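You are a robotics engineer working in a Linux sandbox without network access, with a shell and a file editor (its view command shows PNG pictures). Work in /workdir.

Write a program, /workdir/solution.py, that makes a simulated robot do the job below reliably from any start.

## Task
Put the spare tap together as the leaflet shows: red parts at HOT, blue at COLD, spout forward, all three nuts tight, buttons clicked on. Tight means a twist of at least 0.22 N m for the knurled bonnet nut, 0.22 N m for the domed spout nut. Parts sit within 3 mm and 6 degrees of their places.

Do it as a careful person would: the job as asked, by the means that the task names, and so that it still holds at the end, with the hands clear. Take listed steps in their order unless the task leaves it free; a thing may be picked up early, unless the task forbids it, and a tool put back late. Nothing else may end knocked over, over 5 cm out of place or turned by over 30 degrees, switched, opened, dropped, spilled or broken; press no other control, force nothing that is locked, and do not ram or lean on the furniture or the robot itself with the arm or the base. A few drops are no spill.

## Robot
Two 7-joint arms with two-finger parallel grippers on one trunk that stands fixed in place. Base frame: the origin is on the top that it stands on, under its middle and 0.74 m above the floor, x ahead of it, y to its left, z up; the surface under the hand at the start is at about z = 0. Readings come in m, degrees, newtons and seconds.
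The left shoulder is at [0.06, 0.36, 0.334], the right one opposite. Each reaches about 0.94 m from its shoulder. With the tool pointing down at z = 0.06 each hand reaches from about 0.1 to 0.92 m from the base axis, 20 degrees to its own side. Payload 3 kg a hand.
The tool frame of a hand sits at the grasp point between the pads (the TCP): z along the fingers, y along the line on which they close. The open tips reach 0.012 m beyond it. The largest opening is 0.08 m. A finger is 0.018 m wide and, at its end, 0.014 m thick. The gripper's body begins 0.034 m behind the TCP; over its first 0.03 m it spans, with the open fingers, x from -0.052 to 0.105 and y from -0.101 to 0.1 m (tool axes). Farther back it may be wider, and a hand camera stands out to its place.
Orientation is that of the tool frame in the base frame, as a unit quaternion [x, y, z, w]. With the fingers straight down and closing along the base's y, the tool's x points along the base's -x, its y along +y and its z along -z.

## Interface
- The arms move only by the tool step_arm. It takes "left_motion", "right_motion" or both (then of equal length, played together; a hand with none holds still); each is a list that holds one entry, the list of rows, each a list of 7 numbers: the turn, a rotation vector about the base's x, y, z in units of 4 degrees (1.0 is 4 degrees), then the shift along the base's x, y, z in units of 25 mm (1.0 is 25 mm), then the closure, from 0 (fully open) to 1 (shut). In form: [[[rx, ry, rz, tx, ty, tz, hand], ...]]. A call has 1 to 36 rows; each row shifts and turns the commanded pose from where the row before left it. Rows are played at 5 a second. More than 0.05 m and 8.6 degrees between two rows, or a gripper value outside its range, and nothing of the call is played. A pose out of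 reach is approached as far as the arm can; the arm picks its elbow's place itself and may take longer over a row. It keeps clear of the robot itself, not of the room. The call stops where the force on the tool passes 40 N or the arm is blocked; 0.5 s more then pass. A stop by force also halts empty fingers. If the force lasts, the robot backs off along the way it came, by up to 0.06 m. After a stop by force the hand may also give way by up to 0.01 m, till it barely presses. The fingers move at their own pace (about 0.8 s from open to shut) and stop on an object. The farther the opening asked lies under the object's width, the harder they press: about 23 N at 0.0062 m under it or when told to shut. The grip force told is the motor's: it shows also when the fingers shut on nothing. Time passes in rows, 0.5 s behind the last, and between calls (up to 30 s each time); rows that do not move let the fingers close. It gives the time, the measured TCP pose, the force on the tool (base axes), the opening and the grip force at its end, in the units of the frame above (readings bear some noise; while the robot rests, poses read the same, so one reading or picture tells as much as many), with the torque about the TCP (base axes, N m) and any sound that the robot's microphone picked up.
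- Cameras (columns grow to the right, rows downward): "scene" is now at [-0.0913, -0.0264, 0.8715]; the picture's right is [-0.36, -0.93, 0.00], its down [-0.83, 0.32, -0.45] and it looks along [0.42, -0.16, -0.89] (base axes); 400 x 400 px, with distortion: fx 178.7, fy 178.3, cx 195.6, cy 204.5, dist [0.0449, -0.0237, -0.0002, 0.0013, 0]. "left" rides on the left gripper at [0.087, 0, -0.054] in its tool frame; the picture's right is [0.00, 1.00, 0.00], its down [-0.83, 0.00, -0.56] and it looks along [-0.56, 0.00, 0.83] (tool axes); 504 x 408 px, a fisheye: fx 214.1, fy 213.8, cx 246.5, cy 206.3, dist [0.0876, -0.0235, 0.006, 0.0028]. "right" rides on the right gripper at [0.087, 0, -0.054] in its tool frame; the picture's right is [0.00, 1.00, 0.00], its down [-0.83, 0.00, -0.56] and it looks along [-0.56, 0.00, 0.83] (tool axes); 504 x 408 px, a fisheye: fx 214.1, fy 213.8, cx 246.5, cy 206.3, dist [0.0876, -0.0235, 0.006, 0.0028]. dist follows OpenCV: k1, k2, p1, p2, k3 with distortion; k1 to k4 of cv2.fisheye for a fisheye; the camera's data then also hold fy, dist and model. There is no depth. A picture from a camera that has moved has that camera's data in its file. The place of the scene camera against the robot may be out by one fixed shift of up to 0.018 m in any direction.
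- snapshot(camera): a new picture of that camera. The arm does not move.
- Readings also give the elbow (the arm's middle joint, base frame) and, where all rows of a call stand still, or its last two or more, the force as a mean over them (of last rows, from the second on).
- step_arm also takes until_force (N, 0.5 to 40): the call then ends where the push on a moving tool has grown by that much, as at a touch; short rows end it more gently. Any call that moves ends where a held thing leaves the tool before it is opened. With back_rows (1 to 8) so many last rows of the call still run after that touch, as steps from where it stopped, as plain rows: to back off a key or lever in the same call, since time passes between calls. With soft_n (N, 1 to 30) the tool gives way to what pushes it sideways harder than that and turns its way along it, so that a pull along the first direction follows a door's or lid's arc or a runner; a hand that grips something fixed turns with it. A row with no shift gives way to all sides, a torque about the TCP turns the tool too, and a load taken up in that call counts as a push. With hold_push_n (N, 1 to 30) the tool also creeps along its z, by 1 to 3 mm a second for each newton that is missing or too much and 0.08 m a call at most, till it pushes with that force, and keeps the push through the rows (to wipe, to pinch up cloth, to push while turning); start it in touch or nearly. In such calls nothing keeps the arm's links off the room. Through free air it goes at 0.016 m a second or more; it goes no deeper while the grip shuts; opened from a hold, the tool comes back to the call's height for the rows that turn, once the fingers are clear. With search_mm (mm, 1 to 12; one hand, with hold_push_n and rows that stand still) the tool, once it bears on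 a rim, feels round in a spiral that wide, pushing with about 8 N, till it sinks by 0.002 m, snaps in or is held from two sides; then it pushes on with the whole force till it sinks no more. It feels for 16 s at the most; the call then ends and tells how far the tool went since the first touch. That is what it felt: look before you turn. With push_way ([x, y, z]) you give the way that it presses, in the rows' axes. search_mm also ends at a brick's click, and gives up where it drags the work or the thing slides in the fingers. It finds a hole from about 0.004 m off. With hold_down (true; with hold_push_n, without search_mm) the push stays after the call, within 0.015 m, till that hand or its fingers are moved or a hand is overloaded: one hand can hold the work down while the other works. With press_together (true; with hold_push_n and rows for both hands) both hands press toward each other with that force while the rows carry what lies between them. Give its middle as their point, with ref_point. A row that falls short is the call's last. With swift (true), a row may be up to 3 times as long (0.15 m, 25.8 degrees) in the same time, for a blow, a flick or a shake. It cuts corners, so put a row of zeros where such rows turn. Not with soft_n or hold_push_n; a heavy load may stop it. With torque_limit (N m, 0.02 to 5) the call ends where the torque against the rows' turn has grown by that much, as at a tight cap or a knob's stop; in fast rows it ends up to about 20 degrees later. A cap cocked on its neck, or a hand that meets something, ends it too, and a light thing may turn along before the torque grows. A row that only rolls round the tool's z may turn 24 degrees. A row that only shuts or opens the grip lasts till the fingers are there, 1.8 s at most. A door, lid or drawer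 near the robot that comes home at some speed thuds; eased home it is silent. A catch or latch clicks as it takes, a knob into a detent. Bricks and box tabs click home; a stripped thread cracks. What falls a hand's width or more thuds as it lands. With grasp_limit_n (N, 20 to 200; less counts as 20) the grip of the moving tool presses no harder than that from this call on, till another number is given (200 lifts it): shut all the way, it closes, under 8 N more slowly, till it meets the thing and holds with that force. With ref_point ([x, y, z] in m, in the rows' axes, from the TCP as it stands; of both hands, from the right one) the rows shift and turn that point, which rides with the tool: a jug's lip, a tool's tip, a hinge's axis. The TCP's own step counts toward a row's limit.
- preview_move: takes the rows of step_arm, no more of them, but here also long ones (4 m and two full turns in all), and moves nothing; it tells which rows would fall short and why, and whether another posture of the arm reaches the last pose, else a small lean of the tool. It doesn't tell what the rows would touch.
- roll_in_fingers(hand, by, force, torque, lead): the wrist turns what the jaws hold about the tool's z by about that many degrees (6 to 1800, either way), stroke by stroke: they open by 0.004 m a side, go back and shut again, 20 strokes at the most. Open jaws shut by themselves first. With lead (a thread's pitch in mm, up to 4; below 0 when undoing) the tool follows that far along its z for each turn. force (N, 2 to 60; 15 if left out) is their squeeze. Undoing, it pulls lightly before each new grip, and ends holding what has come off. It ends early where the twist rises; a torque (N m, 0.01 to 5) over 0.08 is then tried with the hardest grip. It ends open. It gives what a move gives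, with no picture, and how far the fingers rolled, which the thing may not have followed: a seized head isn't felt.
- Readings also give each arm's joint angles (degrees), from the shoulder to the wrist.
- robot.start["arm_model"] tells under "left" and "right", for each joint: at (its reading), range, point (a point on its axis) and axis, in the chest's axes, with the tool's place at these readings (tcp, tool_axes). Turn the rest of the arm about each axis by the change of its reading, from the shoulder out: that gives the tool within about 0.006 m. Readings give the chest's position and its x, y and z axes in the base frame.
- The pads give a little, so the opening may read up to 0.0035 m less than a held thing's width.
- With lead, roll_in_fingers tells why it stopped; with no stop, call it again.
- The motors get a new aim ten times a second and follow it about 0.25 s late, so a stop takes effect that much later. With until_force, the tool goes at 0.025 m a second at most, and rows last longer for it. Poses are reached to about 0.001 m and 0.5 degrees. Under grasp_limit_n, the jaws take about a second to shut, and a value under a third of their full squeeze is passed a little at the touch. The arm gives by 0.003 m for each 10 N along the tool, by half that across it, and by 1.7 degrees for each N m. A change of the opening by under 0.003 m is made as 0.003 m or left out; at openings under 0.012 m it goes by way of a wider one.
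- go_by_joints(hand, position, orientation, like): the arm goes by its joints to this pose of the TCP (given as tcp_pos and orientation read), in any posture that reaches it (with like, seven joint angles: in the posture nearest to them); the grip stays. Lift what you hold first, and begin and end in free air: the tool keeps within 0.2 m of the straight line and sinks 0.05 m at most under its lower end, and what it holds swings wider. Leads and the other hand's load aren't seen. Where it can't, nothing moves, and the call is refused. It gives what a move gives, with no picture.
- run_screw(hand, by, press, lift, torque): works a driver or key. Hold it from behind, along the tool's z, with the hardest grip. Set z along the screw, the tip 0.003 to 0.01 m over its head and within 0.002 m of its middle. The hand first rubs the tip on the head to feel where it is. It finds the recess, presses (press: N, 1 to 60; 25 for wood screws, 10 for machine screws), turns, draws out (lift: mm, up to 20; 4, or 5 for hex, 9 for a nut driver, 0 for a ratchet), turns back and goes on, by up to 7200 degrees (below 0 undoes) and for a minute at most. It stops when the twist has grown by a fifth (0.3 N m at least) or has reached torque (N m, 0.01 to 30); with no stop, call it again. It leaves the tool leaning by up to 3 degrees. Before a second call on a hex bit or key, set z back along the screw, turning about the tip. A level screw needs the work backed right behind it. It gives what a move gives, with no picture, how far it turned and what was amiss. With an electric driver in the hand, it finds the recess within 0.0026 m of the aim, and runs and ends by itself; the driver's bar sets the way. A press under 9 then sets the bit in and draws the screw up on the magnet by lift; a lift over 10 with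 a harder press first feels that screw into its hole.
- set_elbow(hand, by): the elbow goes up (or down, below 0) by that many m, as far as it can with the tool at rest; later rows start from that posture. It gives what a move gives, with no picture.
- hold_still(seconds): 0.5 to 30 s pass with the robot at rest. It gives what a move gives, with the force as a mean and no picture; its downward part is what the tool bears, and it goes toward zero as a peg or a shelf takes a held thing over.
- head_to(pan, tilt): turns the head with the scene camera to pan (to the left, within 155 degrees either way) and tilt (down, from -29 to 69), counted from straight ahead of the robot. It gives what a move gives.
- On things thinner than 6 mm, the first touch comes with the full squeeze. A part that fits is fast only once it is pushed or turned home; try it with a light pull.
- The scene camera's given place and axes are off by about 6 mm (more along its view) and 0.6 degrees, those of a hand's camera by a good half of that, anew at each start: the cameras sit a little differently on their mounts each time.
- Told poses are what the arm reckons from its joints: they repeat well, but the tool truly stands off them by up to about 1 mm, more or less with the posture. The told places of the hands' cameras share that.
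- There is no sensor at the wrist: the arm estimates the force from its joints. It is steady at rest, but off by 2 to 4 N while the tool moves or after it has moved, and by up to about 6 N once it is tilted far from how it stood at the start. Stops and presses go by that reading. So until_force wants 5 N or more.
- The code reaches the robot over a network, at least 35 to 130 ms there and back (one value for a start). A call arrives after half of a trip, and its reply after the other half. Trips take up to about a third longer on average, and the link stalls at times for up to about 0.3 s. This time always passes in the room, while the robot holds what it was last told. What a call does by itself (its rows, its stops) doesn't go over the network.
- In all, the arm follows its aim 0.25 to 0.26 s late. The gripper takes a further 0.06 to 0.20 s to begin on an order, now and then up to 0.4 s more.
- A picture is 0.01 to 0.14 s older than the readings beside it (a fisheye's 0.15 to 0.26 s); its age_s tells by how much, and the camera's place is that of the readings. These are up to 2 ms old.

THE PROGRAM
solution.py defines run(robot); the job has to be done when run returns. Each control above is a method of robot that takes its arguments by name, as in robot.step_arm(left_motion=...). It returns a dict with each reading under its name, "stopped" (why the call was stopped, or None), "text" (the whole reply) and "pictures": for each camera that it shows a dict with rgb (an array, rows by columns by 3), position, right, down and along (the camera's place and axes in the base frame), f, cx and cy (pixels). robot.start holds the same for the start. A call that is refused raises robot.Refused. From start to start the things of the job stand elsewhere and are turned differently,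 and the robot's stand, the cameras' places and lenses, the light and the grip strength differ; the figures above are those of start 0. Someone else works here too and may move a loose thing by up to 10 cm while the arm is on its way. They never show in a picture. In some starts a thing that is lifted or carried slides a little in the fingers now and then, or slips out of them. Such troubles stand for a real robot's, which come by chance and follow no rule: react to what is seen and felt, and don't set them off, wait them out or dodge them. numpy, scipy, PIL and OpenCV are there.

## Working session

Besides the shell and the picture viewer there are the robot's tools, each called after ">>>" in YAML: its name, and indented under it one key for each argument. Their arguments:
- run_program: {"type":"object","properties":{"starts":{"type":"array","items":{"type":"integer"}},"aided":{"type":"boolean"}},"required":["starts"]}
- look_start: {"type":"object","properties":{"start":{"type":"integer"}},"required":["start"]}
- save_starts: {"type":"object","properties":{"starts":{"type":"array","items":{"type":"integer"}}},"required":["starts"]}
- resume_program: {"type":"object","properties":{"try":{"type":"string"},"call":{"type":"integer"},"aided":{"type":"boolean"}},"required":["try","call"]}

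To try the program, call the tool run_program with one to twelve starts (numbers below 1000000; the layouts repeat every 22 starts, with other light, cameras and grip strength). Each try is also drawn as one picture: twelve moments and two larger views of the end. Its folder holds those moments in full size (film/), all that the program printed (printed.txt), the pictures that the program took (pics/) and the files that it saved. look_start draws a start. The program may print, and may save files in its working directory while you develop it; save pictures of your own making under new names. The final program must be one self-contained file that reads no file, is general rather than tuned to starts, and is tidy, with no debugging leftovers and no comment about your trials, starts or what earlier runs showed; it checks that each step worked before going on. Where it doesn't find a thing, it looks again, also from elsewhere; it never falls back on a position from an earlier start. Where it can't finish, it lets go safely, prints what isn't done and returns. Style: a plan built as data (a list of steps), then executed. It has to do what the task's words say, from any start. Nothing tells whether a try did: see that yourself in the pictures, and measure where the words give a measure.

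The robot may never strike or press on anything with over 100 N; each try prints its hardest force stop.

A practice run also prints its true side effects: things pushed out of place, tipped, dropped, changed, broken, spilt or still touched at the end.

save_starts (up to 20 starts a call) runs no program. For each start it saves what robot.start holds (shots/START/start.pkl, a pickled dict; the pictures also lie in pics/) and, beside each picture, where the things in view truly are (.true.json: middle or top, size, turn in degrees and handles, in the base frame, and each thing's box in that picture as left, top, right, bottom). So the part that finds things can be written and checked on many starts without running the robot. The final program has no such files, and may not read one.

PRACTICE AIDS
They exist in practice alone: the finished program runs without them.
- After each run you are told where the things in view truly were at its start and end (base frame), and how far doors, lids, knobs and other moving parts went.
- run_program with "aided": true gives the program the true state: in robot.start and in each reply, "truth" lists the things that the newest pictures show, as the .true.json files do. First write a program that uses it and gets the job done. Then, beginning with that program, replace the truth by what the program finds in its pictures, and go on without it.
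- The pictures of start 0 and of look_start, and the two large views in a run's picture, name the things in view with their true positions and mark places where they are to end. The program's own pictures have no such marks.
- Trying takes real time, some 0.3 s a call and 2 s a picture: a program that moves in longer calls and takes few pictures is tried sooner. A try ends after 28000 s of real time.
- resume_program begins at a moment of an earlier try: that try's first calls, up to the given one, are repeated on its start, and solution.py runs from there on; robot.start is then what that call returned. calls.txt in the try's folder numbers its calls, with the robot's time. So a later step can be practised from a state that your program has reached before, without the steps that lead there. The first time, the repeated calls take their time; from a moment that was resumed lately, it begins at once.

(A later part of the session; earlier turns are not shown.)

View /workdir/runs/026_start1/film.png

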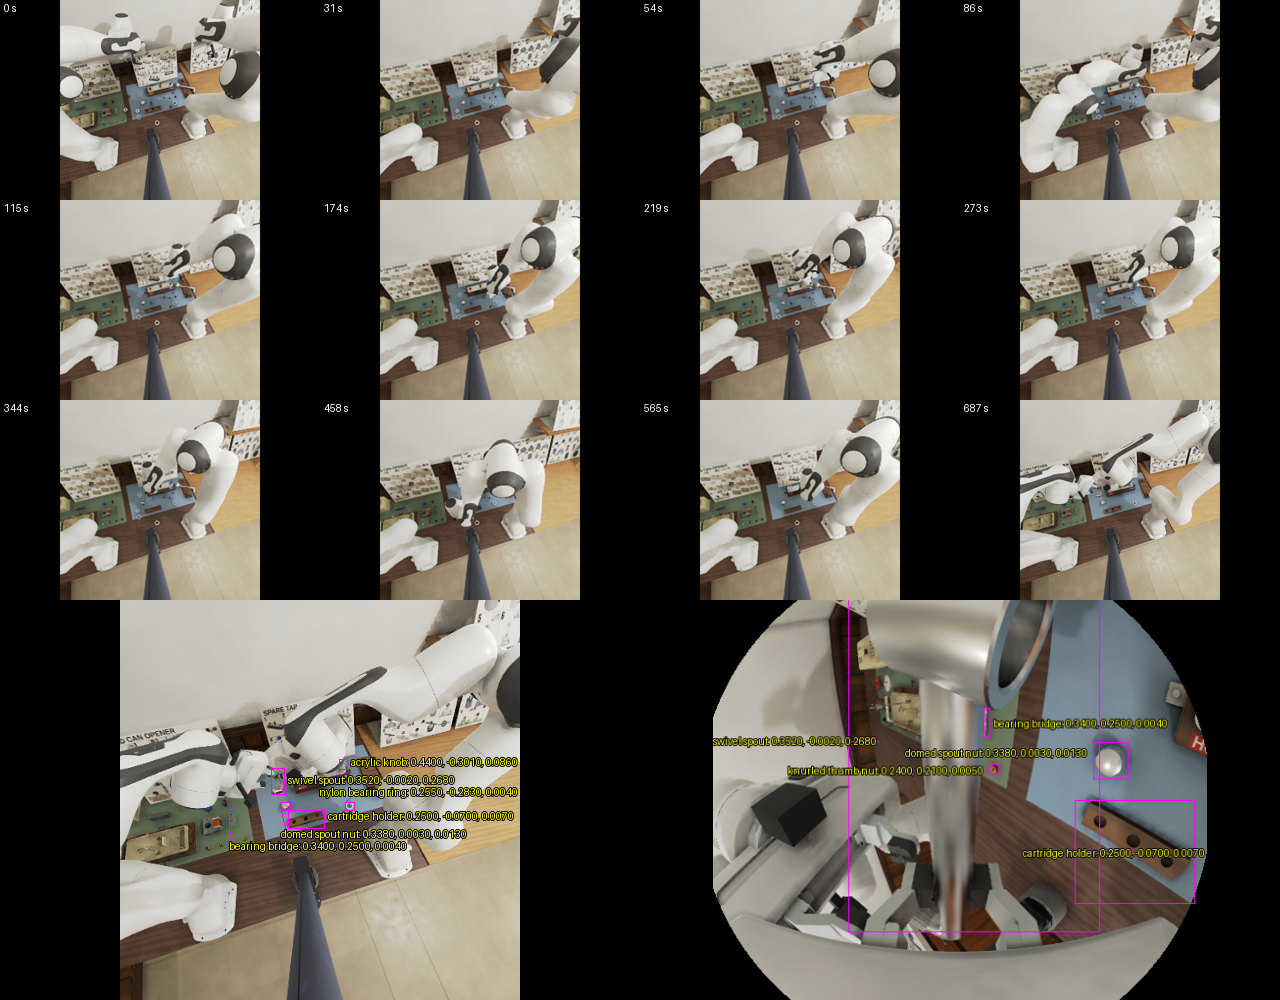

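```bash
cd /workdir; wc -l src/*.py dev/*.py; cat src/a_head.py src/g_arm.py
```

```text
    92 src/a_head.py
   200 src/b_view.py
   194 src/b_wfit.py
    67 src/c_tap.py
    80 src/c_tz_room.py
   133 src/d_parts.py
    92 src/e_spout.py
   161 src/g_arm.py
   108 src/h_bench.py
   133 src/i_scout.py
   307 src/j_handle.py
   190 src/k_fit.py
    24 src/l_plan.py
    44 dev/arm0.py
    40 dev/base.py
    54 dev/cam.py
    54 dev/collect.py
    50 dev/data.py
     4 dev/ed.py
    60 dev/fake.py
    13 dev/fk.py
  1765 dev/lib.py
    83 dev/log.py
    15 dev/r1.py
    26 dev/r2.py
     8 dev/show.py
     9 dev/t1.py
    11 dev/t10.py
    13 dev/t11.py
    20 dev/t12.py
    19 dev/t13.py
    13 dev/t14.py
    34 dev/t2.py
    42 dev/t3.py
    18 dev/t4.py
    14 dev/t5.py
    10 dev/t6.py
    13 dev/t7.py
     9 dev/t8.py
    53 dev/t9.py
    66 dev/x0.py
     7 dev/x1.py
  4348 total
"""Assemble the spare tap as its leaflet shows.

The hand cameras survey the table, find the tap and calibrate themselves on
its three brass ports. The leaflet is held as a list of steps; each step finds
its part, picks it, fits it and checks the result before the next one begins.

Lengths are in metres and angles in degrees, in the robot's base frame, unless
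a table says millimetres.
"""
import itertools
from dataclasses import dataclass, field

import cv2
import numpy as np
from scipy import ndimage, stats
from scipy.spatial.transform import Rotation

MM = 0.001
UP = np.array([0.0, 0.0, 1.0])


class Trouble(Exception):
    """Something did not go as it should; the step may be tried again."""


# ---------------------------------------------------------------- geometry

def vec(*values):
    return np.array(values, float)


def unit(v):
    return v / (np.linalg.norm(v, axis=-1, keepdims=True) + 1e-12)


def length(v):
    return float(np.linalg.norm(v))


def turn(axis, degrees):
    """Rotation matrix about 'x', 'y', 'z' or a vector."""
    axis = np.eye(3)["xyz".index(axis)] if isinstance(axis, str) else unit(axis)
    return Rotation.from_rotvec(axis * degrees, degrees=True).as_matrix()


def wrap(degrees):
    return (degrees + 180.0) % 360.0 - 180.0


def bearing(v):
    return float(np.degrees(np.arctan2(v[1], v[0])))


def angle_between(a, b):
    return float(np.degrees(np.arccos(np.clip(unit(a) @ unit(b), -1, 1))))


def angle_apart(one, other):
    """Between two orientations."""
    return float(np.degrees(Rotation.from_matrix(one @ other.T).magnitude()))


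@dataclass
class Pose:
    """A place and an orientation; a @ b puts b, given in a's frame, into a's parent frame."""
    p: np.ndarray
    R: np.ndarray = field(default_factory=lambda: np.eye(3))

    def __matmul__(self, other):
        if isinstance(other, Pose):
            return Pose(self.p + self.R @ other.p, self.R @ other.R)
        return self.p + np.asarray(other) @ self.R.T

    def __add__(self, shift):
        return Pose(self.p + shift, self.R)

    def inverse(self):
        return Pose(-self.R.T @ self.p, self.R.T)

    def local(self, points):
        return (np.asarray(points) - self.p) @ self.R

    def nudged(self, change):
        """Shifted by change[:3] and turned about its own origin by change[3:] (radians)."""
        return Pose(self.p + change[:3], Rotation.from_rotvec(change[3:]).as_matrix() @ self.R)


def pointing_down(yaw=0.0, pitch=0.0, roll=0.0):
    """Tool orientation; the camera looks along yaw, and pitch raises it over the fingers."""
    return turn("z", yaw) @ turn("x", roll) @ turn("y", pitch) @ np.diag([-1.0, 1.0, -1.0])


# ---------------------------------------------------------------- arms

FULL_OPENING = 0.08
WRIST_BACK, WRIST_ASIDE = 0.207, 0.088      # the wrist's centre from the TCP
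WRIST_REACH = (0.215, 0.712)                # of the wrist's centre from the shoulder
TWIST_RANGE = 150.0                         # either side of the middle


def straight(start, goal, stride=0.03, swing=7.5):
    """Poses on the straight way to the goal, a row apart."""
    spin = Rotation.from_matrix(goal.R @ start.R.T).as_rotvec()
    count = max(1, int(np.ceil(max(length(goal.p - start.p) / stride, np.degrees(length(spin)) / swing))))
    return [start.nudged(np.concatenate([goal.p - start.p, spin]) * k / count) for k in range(1, count + 1)]


def camera_at(place, orientation):
    """The tool's pose that puts its camera at this place."""
    return Pose(place - orientation @ CAMERA_MOUNT.p, orientation)


class Arm:
    """One arm: its readings, its reach, its moves and its camera."""

    def __init__(self, robot, side):
        self.robot, self.side = robot, side
        self.sign = 1 if side == "left" else -1
        self.shoulder = np.array(robot.start["chest position"]) + robot.start["arm_model"][side]["point"][0]
        self.twist_middle = -45.0 * self.sign
        self.parking = self.from_polar((55 * self.sign, 0.42, 0.36, 0, 0, 0))
        self.correction, self.gain = np.zeros(6), np.ones(3)
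        self.closure = 0.0
        self.held = None        # a sighting in the tool's frame
        self.heard = ""
        self._read(robot.start)

    def _read(self, reply):
        def value(name):
            return np.array(reply[f"{self.side}_{name}"], float)
        self.pose = Pose(value("tcp_pos"), Rotation.from_quat(value("orientation")).as_matrix())
        self.force, self.opening, self.elbow = value("wrist_force"), float(value("opening")), value("elbow")
        self.heard += "".join(line for line in reply.get("text", "").splitlines() if line.startswith("heard"))
        return reply.get("stopped")

    # Poses about the shoulder: azimuth, radius, height, lean (two numbers) and twist.

    def polar(self, pose):
        offset = pose.p - self.shoulder
        azimuth = bearing(offset)
        local = turn("z", -azimuth) @ pose.R @ pointing_down()
        lean = unit(np.cross(UP, local[:, 2])) * angle_between(UP, local[:, 2])
        twist = bearing((Rotation.from_rotvec(-lean, degrees=True).as_matrix() @ local)[:, 0])
        twist = self.twist_middle + wrap(twist - self.twist_middle)
        return vec(azimuth, length(offset[:2]), pose.p[2], lean[0], lean[1], twist)

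    def from_polar(self, polar):
        azimuth, radius, height, lean_x, lean_y, twist = polar
        place = self.shoulder * (1, 1, 0) + turn("z", azimuth) @ vec(radius, 0, height)
        lean = Rotation.from_rotvec([lean_x, lean_y, 0], degrees=True).as_matrix()
        return Pose(place, turn("z", azimuth) @ lean @ pointing_down(twist))

    def twist(self, pose):
        """The wrist's twist from the middle of its range."""
        return self.polar(pose)[5] - self.twist_middle

    def wrist(self, pose):
        """Where the wrist's centre is when the tool has this pose."""
        along = pose.R[:, 2]
        flange = pose.p - WRIST_BACK * along
        outward = unit((flange - self.shoulder) * (1, 1, 0))
        return flange - WRIST_ASIDE * unit(np.cross(along, np.cross(UP, outward)))

    def spare_reach(self, pose):
        span = length(self.wrist(pose) - self.shoulder)
        return min(span - WRIST_REACH[0], WRIST_REACH[1] - span)

    def reaches(self, pose):
        return self.spare_reach(pose) > 0 and abs(self.twist(pose)) < TWIST_RANGE

    def within_reach(self, pose):
        """The pose, moved toward or away from the shoulder as far as the reach needs."""
        outward = unit((pose.p - self.shoulder) * (1, 1, 0))
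        shifts = sorted(np.arange(-0.3, 0.3, 0.005), key=abs)
        return next((pose + outward * s for s in shifts if self.spare_reach(pose + outward * s) > 0.012), pose)

    def arc(self, start, goal):
        """A way round the shoulder that keeps the wrist's twist within its range."""
        a, b = self.polar(start), self.polar(goal)
        change = b - a
        shift = np.hypot(np.radians(change[0]) * max(a[1], b[1]), length(change[1:3]))
        lean = np.radians(length(a[3:5]) + length(b[3:5]))
        swing = abs(change[0] + change[5]) + length(change[3:5]) + abs(change[0]) * lean
        count = max(1, int(np.ceil(max(shift / 0.04, swing / 7.8))))
        return [self.from_polar(a + change * k / count) for k in range(1, count + 1)]

    # Moves

    def _motion(self, poses):
        rows, last = [], self.pose
        for pose in poses:
            spin = Rotation.from_matrix(pose.R @ last.R.T).as_rotvec(degrees=True)
            rows.append([*map(float, spin / 4), *map(float, (pose.p - last.p) / 0.025), self.closure])
            last = pose
        return {f"{self.side}_motion": [rows]}

    def can_follow(self, poses):
        samples = poses[::-1][::len(poses) // 30 + 1][::-1]
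        return "would fall short" not in self.robot.preview_move(**self._motion(samples))["text"]

    def play(self, poses, **options):
        """Lead the tool through these poses; gives the reason if the move was stopped."""
        for first in range(0, len(poses), 36):
            rows = poses[first:first + 36]
            if first and length(rows[0].p - self.pose.p) > 0.048:
                return "it fell short of its way"
            start, aim = self.pose, rows[-1]
            stopped = self._read(self.robot.step_arm(**self._motion(rows), **options))
            if stopped:
                way = unit(aim.p - start.p)
                aim = Pose(start.p + way * ((self.pose.p - start.p) @ way), aim.R)
            # Where the readings agree with the commanded pose, that pose is the steadier of the two.
            if length(self.pose.p - aim.p) < 1.3 * MM and angle_apart(self.pose.R, aim.R) < 0.6:
                self.pose = aim
            if stopped:
                return stopped
        return None

    def follow(self, poses):
        stopped = self.play(list(poses) + [poses[-1]])
        if stopped:
            raise Trouble(f"the {self.side} arm was stopped: {stopped}")
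        if length(self.pose.p - poses[-1].p) > 0.012:
            raise Trouble(f"the {self.side} arm fell short of its aim")

    def move(self, goal, stride=0.03):
        self.follow(straight(self.pose, goal, stride))

    def raise_elbow(self):
        """With the elbow swung out the tool stands well off its told place, so the elbow is kept up."""
        across = unit(np.cross(UP, self.wrist(self.pose) - self.shoulder))
        for _ in range(2):
            if abs((self.elbow - self.shoulder) @ across) > 0.04:
                self._read(self.robot.set_elbow(hand=self.side, by=0.3))

    def feel(self, goal, force, stride):
        """Move slowly until something resists with this force; tells whether it did."""
        return self.play(straight(self.pose, goal, stride), until_force=force) is not None

    def set_opening(self, opening, **options):
        self.closure = float(np.clip(1 - opening / FULL_OPENING, 0, 1))
        self.play([self.pose], **options)

    def grips(self, grip):
        """Whether the jaws are shut on something of this width."""
        return self.closure == 1 and max(grip.width - 0.0055, 0.004) < self.opening < grip.width + 0.002

    def look(self):
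        self.play([self.pose])
        picture = self.robot.snapshot(camera=self.side)["pictures"][self.side]
        return View(picture, self.pose.p, self.opening, self.correction, self.gain)
```

```bash
cd /workdir; cat src/j_handle.py
```

```text
# ---------------------------------------------------------------- taking up and setting down

TUBE = Pose(TUBE_ROOT, turn("y", -np.degrees(np.arcsin(TUBE_WAY[2]))))     # x along the tube, z over it
PLAY = 0.010                        # of the open jaws round a part
TIGHT_JAWS = (0.004, 0.0), (0.012, -0.004), (0.012, 0.004)      # where room is short: play, and how far off the middle
LIFT = 0.04                         # from a grasp to the pose from which the hand looks and comes down
FINGER_COST = {BLOCKED: np.inf, 0.0: 9.0, 0.002: 4.0, 0.005: 1.5, 0.010: 0.0}
BODY_COST = {BLOCKED: np.inf, 0.0: 16.0, 0.002: 9.0, 0.005: 2.5, 0.010: 0.0}
AWKWARD = 12.0                      # a cost from which a better way is worth a search


@dataclass
class Approach:
    """A way to take up a part.

    grasp is the tool's pose in the part's frame once the jaws are shut. They come down with this opening,
    so far off the part's middle along the line on which they close. suits tells whether it can be fitted so.
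    """
    cost: float
    arm: Arm
    grasp: Pose
    opening: float
    off_middle: float
    suits: bool

    def goal(self, seen):
        return seen.pose @ self.grasp @ Pose(vec(0, self.off_middle, 0))

    def hover(self, seen):
        return self.arm.within_reach(self.goal(seen) + UP * LIFT)


def unlike(approaches):
    """The approaches without those that are much like a better one."""
    kept = []
    for approach in approaches:
        if all(other.arm is not approach.arm or angle_apart(other.grasp.R, approach.grasp.R) > 14 for other in kept):
            kept.append(approach)
            yield approach


def part_grasp(kind, pitch, aside):
    """The tool's pose on an upright part, with the fingertips' lowest corner at the grip's height."""
    R = pointing_down(0, pitch)
    aside = np.clip(aside - np.clip(pitch / 4, -5, 5) * MM, -6 * MM, 6 * MM)
    rise = max((aside - corner) * R[2, 0] for corner in (-0.009, 0.009))
    return Pose(UP * (kind.grip.height + rise) - R @ vec(aside, 0, 0.012), R)


def tube_grasp(station, roll, yaw=0.0, pitch=0.0):
    """The tool's pose on the spout's tube; at yaw 0 the camera is on the side of the hub."""
    R = turn("x", roll) @ pointing_down(yaw, pitch)
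    return TUBE @ Pose(vec(station, 0, 0) - R @ vec(0, 0, 0.003), R)


def roll_round_tube(grasp):
    behind = -TUBE.R.T @ grasp.R[:, 2]
    return float(np.degrees(np.arctan2(-behind[1], behind[2])))


def level_roll(spout):
    """The roll round the tube of a grip from straight above."""
    return roll_round_tube(Pose(np.zeros(3), spout.R.T @ pointing_down()))


def part_grasps(seen, tight):
    """Ways to grip a small part, each as (cost, grasp, whether it suits the fitting)."""
    grip = seen.kind.grip
    pitches = (-15, -7, 0, 7, 14, 21, 28, 35, 40, 45) if tight else (-15, 0, 10, 20, 30, 40)
    for pitch, aside in itertools.product(pitches, (-4, 0, 4) if tight else (0,)):
        grasp = part_grasp(seen.kind, pitch, aside * MM)
        suits = abs(pitch) <= grip.lean and (aside == 0 or grip.lean > 0)
        for yaw in range(0, 360, 5 if tight else 10):
            yield abs(pitch) / 12 + abs(aside) / 4, Pose(np.zeros(3), turn("z", yaw)) @ grasp, suits


def spout_grasps(seen, tight):
    """The same for the spout, which is gripped by its tube."""
    level = level_roll(seen.pose)
    stations = np.arange(0.03, 0.125, 0.01) if tight else (0.04, 0.055, 0.07, 0.09)
    for station, lean, yaw, pitch in itertools.product(stations, range(-30, 31, 10), (0, 180), range(-15, 50, 15)):
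        grasp, roll = tube_grasp(station, level + lean, yaw, pitch), abs(wrap(level + lean))
        if SPOUT_SHAPE.distance(grasp @ HAND_BODY[::3]).min() > 0.004:
            yield abs(station - 0.05) / 0.02 + abs(pitch - 5) / 15 + min(roll, 60) / 15 + abs(lean) / 30, grasp, yaw == 0


class Handler(Scout):
    """Finds parts, takes them up and sets them aside."""

    def rate(self, seen, relief, tight):
        """The approaches to a part that an arm reaches and that have room."""
        jaws = [(seen.kind.grip.width + play, off) for play, off in (TIGHT_JAWS if tight else [(PLAY, 0.0)])]
        fingers = [finger_points(opening) for opening, _ in jaws]
        for cost, grasp, suits in (spout_grasps if seen.kind is SPOUT else part_grasps)(seen, tight):
            for (opening, off), points in zip(jaws, fingers):
                pose = seen.pose @ grasp @ Pose(vec(0, off, 0))
                room = FINGER_COST[relief.room(pose @ points)]
                if room == np.inf:
                    continue
                total = cost + room + 3 * tight + abs(off) / 0.001 + self.hand_cost(seen, pose, pose @ points)
                for arm in self.arms:
                    fits = suits and arm is self.worker
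                    extra = self.arm_cost(arm, pose, relief) + 6 * (not fits)
                    if extra < np.inf:
                        yield Approach(total + extra, arm, grasp, opening, off, fits)

    def hand_cost(self, seen, pose, fingers):
        """For fingers that come down on something unknown, and for a pose that has failed before."""
        low = fingers[fingers[:, 2] < 0.022]
        low = low[seen.kind.shape.distance(seen.pose.local(low)) > 0.009]
        return (5 * self.bench.clutter[TABLE.cells(low)].sum() / (len(low) + 30)
                + 8 * sum(length(pose.p - snag.p) < 0.015 and angle_apart(pose.R, snag.R) < 25 for snag in self.bench.snags))

    def arm_cost(self, arm, pose, relief):
        """For a pose near the arm's limits, near the other arm or with little room for the hand's body."""
        spare, twist = arm.spare_reach(pose), abs(arm.twist(pose))
        if spare < 0 or twist > TWIST_RANGE:
            return np.inf
        other = self.helper if arm is self.worker else self.worker
        return (BODY_COST[relief.body_room(arm, pose)] + twist / 150 + 4 * ramp(spare, 0.025, 0) + 2 * (arm is self.helper)
                + 6 * ramp(length((pose.p - other.shoulder)[:2]), 0.26, 0.14))

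    def approaches(self, seen, without=(), coming=()):
        """The ways to take up a part, the best first."""
        relief = self.bench.relief(without=[seen, *without], coming=coming)
        found = list(self.rate(seen, relief, tight=False))
        if all(approach.cost > AWKWARD for approach in found):
            found += self.rate(seen, relief, tight=True)
        return sorted(found, key=lambda approach: approach.cost)

    def look_closely(self, arm, seen):
        """The part as the hand's camera sees it now, or None if it is not there."""
        view = arm.look()
        if seen.kind is SPOUT:
            now = fit_spout([view], seen.pose, (3, 2))
            there = now.score > 0.15 and length(now.pose @ TUBE_END - seen.pose @ TUBE_END) < 0.006
            return seen if there else None
        now = sight_again([view], seen)
        return now if now.score > 0.4 else None

    def take(self, seen, approaches):
        """Take up a part by the first approach that has a way to it; gives that, or None if the part has gone."""
        bench, kind, relief = self.bench, seen.kind, self.bench.relief(without=[seen])
        for approach in itertools.islice(unlike(approaches), 40):
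            arm = approach.arm
            arm.closure = 1 - (kind.grip.width + PLAY) / FULL_OPENING
            if self.try_go(arm, approach.hover(seen), relief, [approach.goal(seen)]):
                break
        else:
            raise Trouble(f"no arm finds a way to the {kind.name}")
        now = self.look_closely(arm, seen)
        if now is None:
            bench.forget(seen)
            self.look_for(kind, seen.pose)
            return None
        seen.pose = now.pose
        goal, hover = approach.goal(seen), approach.hover(seen)
        arm.closure = 1 - approach.opening / FULL_OPENING
        arm.move(hover)
        if arm.feel(goal, 8, 4 * MM) and arm.pose.p[2] > goal.p[2] + 0.002:
            bench.snags.append(goal)
            raise Trouble(f"the hand met something over the {kind.name}")
        bench.forget(seen)
        self.close_on(arm, Sighting(kind, approach.grasp.inverse() + arm.pose.R.T @ (goal.p - arm.pose.p), 1.0))
        arm.move(arm.pose + UP * 0.004)
        arm.move(hover, 0.012)
        self.check_grip(arm)
        return approach

    def close_on(self, arm, held):
        arm.play([arm.pose])
        arm.set_opening(0, grasp_limit_n=held.kind.grip.squeeze)
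        arm.play([arm.pose] * 2)
        arm.held = held
        self.check_grip(arm)

    @staticmethod
    def check_grip(arm):
        if not arm.grips(arm.held.kind.grip):
            raise Trouble(f"the {arm.held.kind.name} is not between the fingers as it should be")

    @staticmethod
    def let_go(arm):
        """Open the jaws; gives the part as it then stands."""
        seen = Sighting(arm.held.kind, arm.pose @ arm.held.pose, arm.held.score)
        arm.set_opening(seen.kind.grip.width + PLAY)
        arm.held = None
        return seen

    def bare_spots(self, arm):
        """Poses for what the hand holds, on bare spots that the working arm reaches well; the best first."""
        bench, held = self.bench, arm.held
        heights = bench.relief(coming=self.assembled).grown[0.0]
        to_any, to_tall = (ndimage.distance_transform_edt(~taken) * TABLE.cell
                           for taken in ((heights > 0) | (bench.clutter > 0.5), heights > 0.04))
        bare = np.minimum(to_any, to_tall / 2)
        spots = [xy for xy in TABLE.xy[::8, ::8].reshape(-1, 2) if 0.32 < length(xy - self.worker.shoulder[:2]) < 0.65
                 and length(xy - self.helper.shoulder[:2]) > 0.3 and 0.15 < xy[0] < bench.tap.p[0] + 0.03 and -0.62 < xy[1] < 0.22]
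        attitude, skin = (arm.pose @ held.pose).R, held.kind.shape.skin[::5]
        options = []
        for yaw in range(0, 360, 30):
            R = turn("z", yaw) @ attitude
            points = skin @ R.T
            for xy in spots:
                part = Pose(vec(*(xy - points[:, :2].mean(0)), -points[:, 2].min()), R)
                gap = min(bare[TABLE.cells(part.p + points)].min(), 0.04)
                if gap > 0.008 and (held.kind is not SPOUT or self.worker.reaches(part @ tube_grasp(0.05, level_roll(part)))):
                    options.append((length(xy - arm.pose.p[:2]) / 30 + abs(wrap(yaw)) / 1e5 - gap, part))
        return [part for _, part in sorted(options, key=lambda option: option[0])]

    def set_aside(self, arm):
        """Set what the hand holds down on a bare spot."""
        relief = self.bench.relief()
        poses = (part @ arm.held.pose.inverse() for part in self.bare_spots(arm))
        poses = (pose for pose in poses
                 if arm.reaches(pose) and arm.reaches(pose + UP * LIFT) and relief.body_room(arm, pose) >= 0.005)
        for pose in itertools.islice(poses, 0, 120, 4):
            if self.try_go(arm, pose + UP * LIFT, relief):
                break
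        else:
            raise Trouble(f"there is no bare spot for the {arm.held.kind.name}")
        if not arm.feel(pose + UP * 0.006, 6, 4 * MM):
            arm.feel(pose + UP * -0.002, 6, 1.2 * MM)
        seen = self.let_go(arm)
        if seen.kind is not SPOUT:
            seen.pose = Pose(seen.pose.p * (1, 1, 0))
        self.bench.loose.append(seen)
        arm.move(arm.pose + UP * LIFT)

    def look_for(self, kind, pose, first_heading=0):
        """Look round the place where a part was last known to be."""
        middle = pose @ kind.shape.skin.mean(0)
        views = self.scan(middle, first_heading)
        if kind is SPOUT:
            self.bench.note_spout(views, Grid.around(middle, 0.2, TABLE.cell))

    def refresh_spout(self, seen):
        """The spout as it lies now, from close by; or None."""
        self.bench.forget(seen)
        self.look_for(SPOUT, seen.pose)
        return next(iter(self.bench.sightings(SPOUT)), None)

    def move_aside(self, seen):
        """Take a part to a bare spot; tells whether that was done."""
        seen = self.refresh_spout(seen) if seen.kind is SPOUT else seen
        approaches = seen and self.approaches(seen)
        approach = approaches and self.take(seen, approaches)
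        if approach:
            self.bench.clutter[TABLE.cells(seen.pose @ seen.kind.shape.skin)] = 1
            self.set_aside(approach.arm)
        return bool(approach)

    def find(self, kind):
        """The sightings of this kind; where there is none, the hands look again and from elsewhere."""
        bench = self.bench

        def under_the_spout():
            for spout in bench.sightings(SPOUT):
                if self.move_aside(spout):
                    self.scan(spout.pose @ SPOUT.shape.skin.mean(0), 60)

        def round_the_tap():
            for side in (1, -1):
                self.scan(bench.tap @ vec(0, 0.1 * side, 0), 30 * side)

        def everywhere():
            views = [view for pictures in self.sweep((-0.04, 0.05, 0.02)).values() for view in pictures]
            if kind is SPOUT:
                bench.note_spout(views, TABLE)
            bench.note_parts(views, TABLE)
        for search in (round_the_tap, under_the_spout, everywhere):
            if not bench.sightings(kind):
                search()
        if not bench.sightings(kind):
            raise Trouble(f"no {kind.name} is to be seen")
        return bench.sightings(kind)

    def make_room(self, seen):
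        """Move aside the neighbour that keeps the hand from this part."""
        def gap(other):
            return other.kind.shape.distance(other.pose.local(seen.pose.p))
        neighbours = sorted((other for other in self.bench.loose if other is not seen and gap(other) < 0.12), key=gap)
        for count in range(1, len(neighbours) + 1):
            if self.approaches(seen, without=neighbours[:count]):
                self.move_aside(neighbours[count - 1])
                return
        raise Trouble(f"the hand has no room at the {seen.kind.name}")

    def fetch(self, kind):
        """Bring a part of this kind into the working hand, in a grip that suits its fitting."""
        for _ in range(8):
            seen = self.find(kind)[0]
            seen = self.refresh_spout(seen) if kind is SPOUT else seen
            if seen is None:
                continue
            approaches = self.approaches(seen)
            if not approaches:
                self.make_room(seen)
                continue
            approach = self.take(seen, approaches)
            if approach and approach.suits:
                return
            if approach:
                self.set_aside(approach.arm)
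        raise Trouble(f"the {kind.name} could not be taken up")
```

```bash
cd /workdir; cat src/k_fit.py src/l_plan.py dev/r1.py
```

```text
# ---------------------------------------------------------------- fitting the parts

@dataclass(frozen=True)
class Step:
    """One part onto one port.

    aim is what the camera finds there, as (low, high, radius) in mm, and by which tone. The part's foot
    is led down to the height rests, pushed with so many newtons, and belongs at the height home.
    """
    kind: Kind
    port: str
    aim: tuple
    rests: float
    home: float
    push: float = 6.0
    finish: str = "release"

    @property
    def name(self):
        return f"{self.kind.name} at {self.port.upper() if self.port != 'post' else 'the post'}"

    def placed(self, tap):
        """The part as it is to end."""
        pose = tap @ Pose(PORTS[self.port] * (1, 1, 0) + UP * self.home, turn("z", 180))
        return Sighting(self.kind, pose, 1.0)


THREAD_PITCH = 1.5 * MM
HOVER = 0.028


class Fitter(Handler):
    """Carries out the steps of the plan."""

    def attitudes(self, step, axis, relief):
        """The held part's orientations on its port that leave the hand room, the best first."""
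        arm, options = self.worker, []
        spout = self.bench.tap.R @ turn("z", 180)
        for R in [spout] if step.kind is SPOUT else [turn("z", yaw) for yaw in range(0, 360, 10)]:
            pose = Pose(axis + UP * step.rests, R) @ arm.held.pose.inverse()
            hover = pose + UP * (step.aim[1] * MM + HOVER - step.rests)
            room = relief.body_room(arm, pose)
            if room >= 0.002 and arm.reaches(pose) and arm.reaches(hover):
                twist = 135 if step.finish == "screw" else arm.twist(arm.pose) / 2
                options.append((BODY_COST[room] + abs(arm.twist(pose) - twist) / 60 + ramp(arm.spare_reach(hover), 0.02, 0), R))
        return [R for _, R in sorted(options, key=lambda option: option[0])]

    def sight_port(self, view, step, axis):
        """The port's axis as this view shows it."""
        *outline, tone = step.aim
        pose, share = fit_pose([view], Shape.turned([outline]), Pose(axis), [0.002, 0.002] + [FIXED] * 4,
                               (5, 3, 2, 1.5), creases=False, tone=tone, spacing=0.7 * MM)
        return pose.p if share > 0.1 and length(pose.p - axis) < 0.005 else axis

    def hand_over(self, change):
        """Pass the spout to the other hand and back, so that the working hand grips it further round its tube."""
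        worker, helper = self.worker, self.helper
        station = Pose((worker.shoulder + helper.shoulder) * (0.5, 0.5, 0) + vec(0.36, 0, 0.27), turn("z", 180))
        for giver, taker, apart in ((worker, helper, 140 + helper.sign * change / 2), (helper, worker, 140 - helper.sign * change / 2)):
            roll = roll_round_tube(giver.held.pose.inverse())
            spout = station @ Pose(np.zeros(3), turn("x", giver.sign * apart / 2 - roll)) @ TUBE.inverse()
            if giver is worker:
                self.go(giver, spout @ giver.held.pose.inverse(), park=False)
            else:
                giver.move(spout @ giver.held.pose.inverse())
            roll += taker.sign * apart
            grasp = tube_grasp(0.04, roll) if taker is worker else tube_grasp(0.11, roll, 180)
            goal = giver.pose @ giver.held.pose @ grasp
            taker.closure = 0.4
            self.go(taker, goal + goal.R[:, 2] * -0.1, park=False)
            if taker.feel(goal, 8, 5 * MM):
                raise Trouble("the hands met")
            self.close_on(taker, Sighting(SPOUT, grasp.inverse(), 1.0))
            self.let_go(giver)
            giver.set_opening(0.048)
            giver.move(giver.pose + giver.pose.R[:, 2] * -0.1)
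            self.check_grip(taker)

    def sight_held(self, arm, view):
        """Bring the held spout's place in the hand up to date."""
        tool = arm.pose
        seen = fit_spout([view], tool @ arm.held.pose, (6, 4, 2.5, 1.5))
        arm.held.pose = tool.inverse() @ seen.pose

    def bring_over(self, step):
        """Hold the part over its port; gives the port's axis and the part's orientation."""
        arm, bench = self.worker, self.bench
        axis = bench.tap @ (PORTS[step.port] * (1, 1, 0))
        relief = bench.relief(bare_port=step.port)
        for _ in range(3):
            if step.kind is not SPOUT or self.attitudes(step, axis, relief):
                break
            self.hand_over(np.clip(-roll_round_tube(arm.held.pose.inverse()), -100, 100))
        for R in self.attitudes(step, axis, relief)[:6]:
            if self.try_go(arm, Pose(axis + UP * (step.aim[1] * MM + HOVER), R) @ arm.held.pose.inverse(), relief):
                break
        else:
            raise Trouble(f"the hand has no room for the {step.name}")
        self.check_grip(arm)
        view = arm.look()
        if step.kind is SPOUT:
            self.sight_held(arm, view)
        view.blank(arm.pose @ arm.held.pose @ step.kind.shape.skin)
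        return self.sight_port(view, step, axis), R

    def lower(self, step, axis, R):
        """Lead the part down onto its place and push it home."""
        arm = self.worker

        def with_foot_at(height):
            return Pose(axis + UP * height, R) @ arm.held.pose.inverse()

        def foot():
            return (arm.pose @ arm.held.pose).p[2]
        arm.move(with_foot_at(step.aim[1] * MM + 0.005), 0.012)
        arm.heard = ""
        beyond = 0.0 if step.finish == "drop" else 0.002 + 0.0003 * step.push
        arm.feel(with_foot_at(step.rests - beyond), step.push, 1.5 * MM)
        if foot() > step.rests + 0.003:
            arm.play([arm.pose] * 2, hold_push_n=max(step.push, 8), search_mm=4, push_way=[0, 0, -1])
        if foot() > step.rests + 0.003:
            raise Trouble(f"the {step.name} does not go in")

    def screw(self, step, axis):
        """Run the nut down its thread in strokes of the wrist, and tighten it."""
        arm, grip = self.worker, step.kind.grip
        low = step.home + grip.height + 0.013

        def stroke(to_twist, height, stride, **options):
            start, angle = arm.pose, to_twist - arm.twist(arm.pose)
            count = max(1, int(np.ceil(abs(angle) / stride)))
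            shift = vec(*axis[:2], height) - start.p
            return arm.play([Pose(start.p + shift * k / count, turn("z", angle * k / count) @ start.R)
                             for k in range(1, count + 1)], **options)

        def take_hold(height):
            arm.set_opening(grip.width + PLAY)
            stroke(135, height, 22)
            self.close_on(arm, arm.held)
        for _ in range(9):
            lead = (arm.twist(arm.pose) + 135) / 360 * THREAD_PITCH
            if stroke(-135, arm.pose.p[2] - lead, 15, torque_limit=0.3):
                break
            take_hold(low + THREAD_PITCH * 0.75)
        else:
            raise Trouble(f"the {step.name} does not come tight")
        take_hold(low)
        stroke(15, low, 6, torque_limit=0.6)

    def confirm(self, step, axis, R):
        """Check in a picture that the part sits on its place."""
        view = self.worker.look()
        seen = Sighting(step.kind, Pose(axis + UP * step.home, R), 1.0)
        self.bench.fitted.append(seen)

    def clear_the_way(self, plan):
        """Move aside the parts that the hand could hardly take up once the steps before theirs are done."""
        self.assembled = [step.placed(self.bench.tap) for step in plan]
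        for kind in KINDS:
            turns = [index for index, step in enumerate(plan) if step.kind is kind]
            for seen in self.bench.sightings(kind)[:len(turns)]:
                later = self.approaches(seen, coming=self.assembled[:turns[-1]])
                if not later or later[0].cost > AWKWARD:
                    now = self.approaches(seen)
                    if now and (not later or now[0].cost < later[0].cost - 4):
                        self.move_aside(seen)

    def recover(self):
        """Back off after a trouble, and set down what a hand still holds."""
        for arm in self.arms:
            lost = arm.held and not arm.grips(arm.held.kind.grip) and self.let_go(arm)
            if arm.pose.p[2] < 0.16:
                arm.move(arm.within_reach(arm.pose + UP * 0.05), 0.012)
            if arm.held:
                self.set_aside(arm)
            elif lost:
                self.look_for(lost.kind, lost.pose)

    def carry_out(self, step):
        arm = self.worker
        self.fetch(step.kind)
        axis, R = self.bring_over(step)
        self.lower(step, axis, R)
        if step.finish == "screw":
            self.screw(step, axis)
        self.let_go(arm)
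        arm.move(arm.within_reach(arm.pose + UP * 0.05), 0.012)
        self.confirm(step, axis, R)


# ---------------------------------------------------------------- the plan

VALVE, POST = (52, 61.4, 12.7, yellowness), (70, 103.1, 12.35, yellowness)
POST_END = (99, 103.1, 12.35, yellowness)
STEM = {"hot": (75, 106.6, 4.4, None), "cold": (75, 106.6, 4.4, None)}
STEM_END = {"hot": (103, 106.6, 4.4, None), "cold": (103, 106.6, 4.4, None)}
SIDES = ("hot", "cold")

PLAN = [
    *(Step(SEAT, side, VALVE, 0.056, 0.036) for side in SIDES),
    Step(RED_CARTRIDGE, "hot", VALVE, 0.048, 0.048),
    Step(BLUE_CARTRIDGE, "cold", VALVE, 0.048, 0.048),
    *(Step(BONNET_NUT, side, STEM[side], 0.056, 0.052, finish="screw") for side in SIDES),
    *(Step(KNOB, side, STEM[side], 0.070, 0.070, push=12) for side in SIDES),
    Step(RED_BUTTON, "hot", STEM_END["hot"], 0.102, 0.102, push=16),
    Step(BLUE_BUTTON, "cold", STEM_END["cold"], 0.102, 0.102, push=16),
    Step(DIVERTER, "post", POST, 0.080, 0.080),
    Step(RING, "post", POST, 0.088, 0.050, finish="drop"),
    Step(SPOUT, "post", POST, 0.058, 0.058),
    Step(RING, "post", POST_END, 0.090, 0.090),
    Step(DOMED_NUT, "post", POST_END, 0.102, 0.098, finish="screw"),
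]


def run(robot):
    global SPY
    SPY = Spy(robot); f = Fitter(SPY)
    try:
        f.survey(); f.clear_the_way(PLAN)
        for step in PLAN:
            for k in range(3):
                try:
                    f.carry_out(step); break
                except Trouble:
                    say(SPY.step, brief(), quiet=False); f.recover()
            else: return
        f.go(f.worker, f.worker.parking); say('finished', quiet=False)
    except Exception:
        say(SPY.step, brief(), quiet=False)
```

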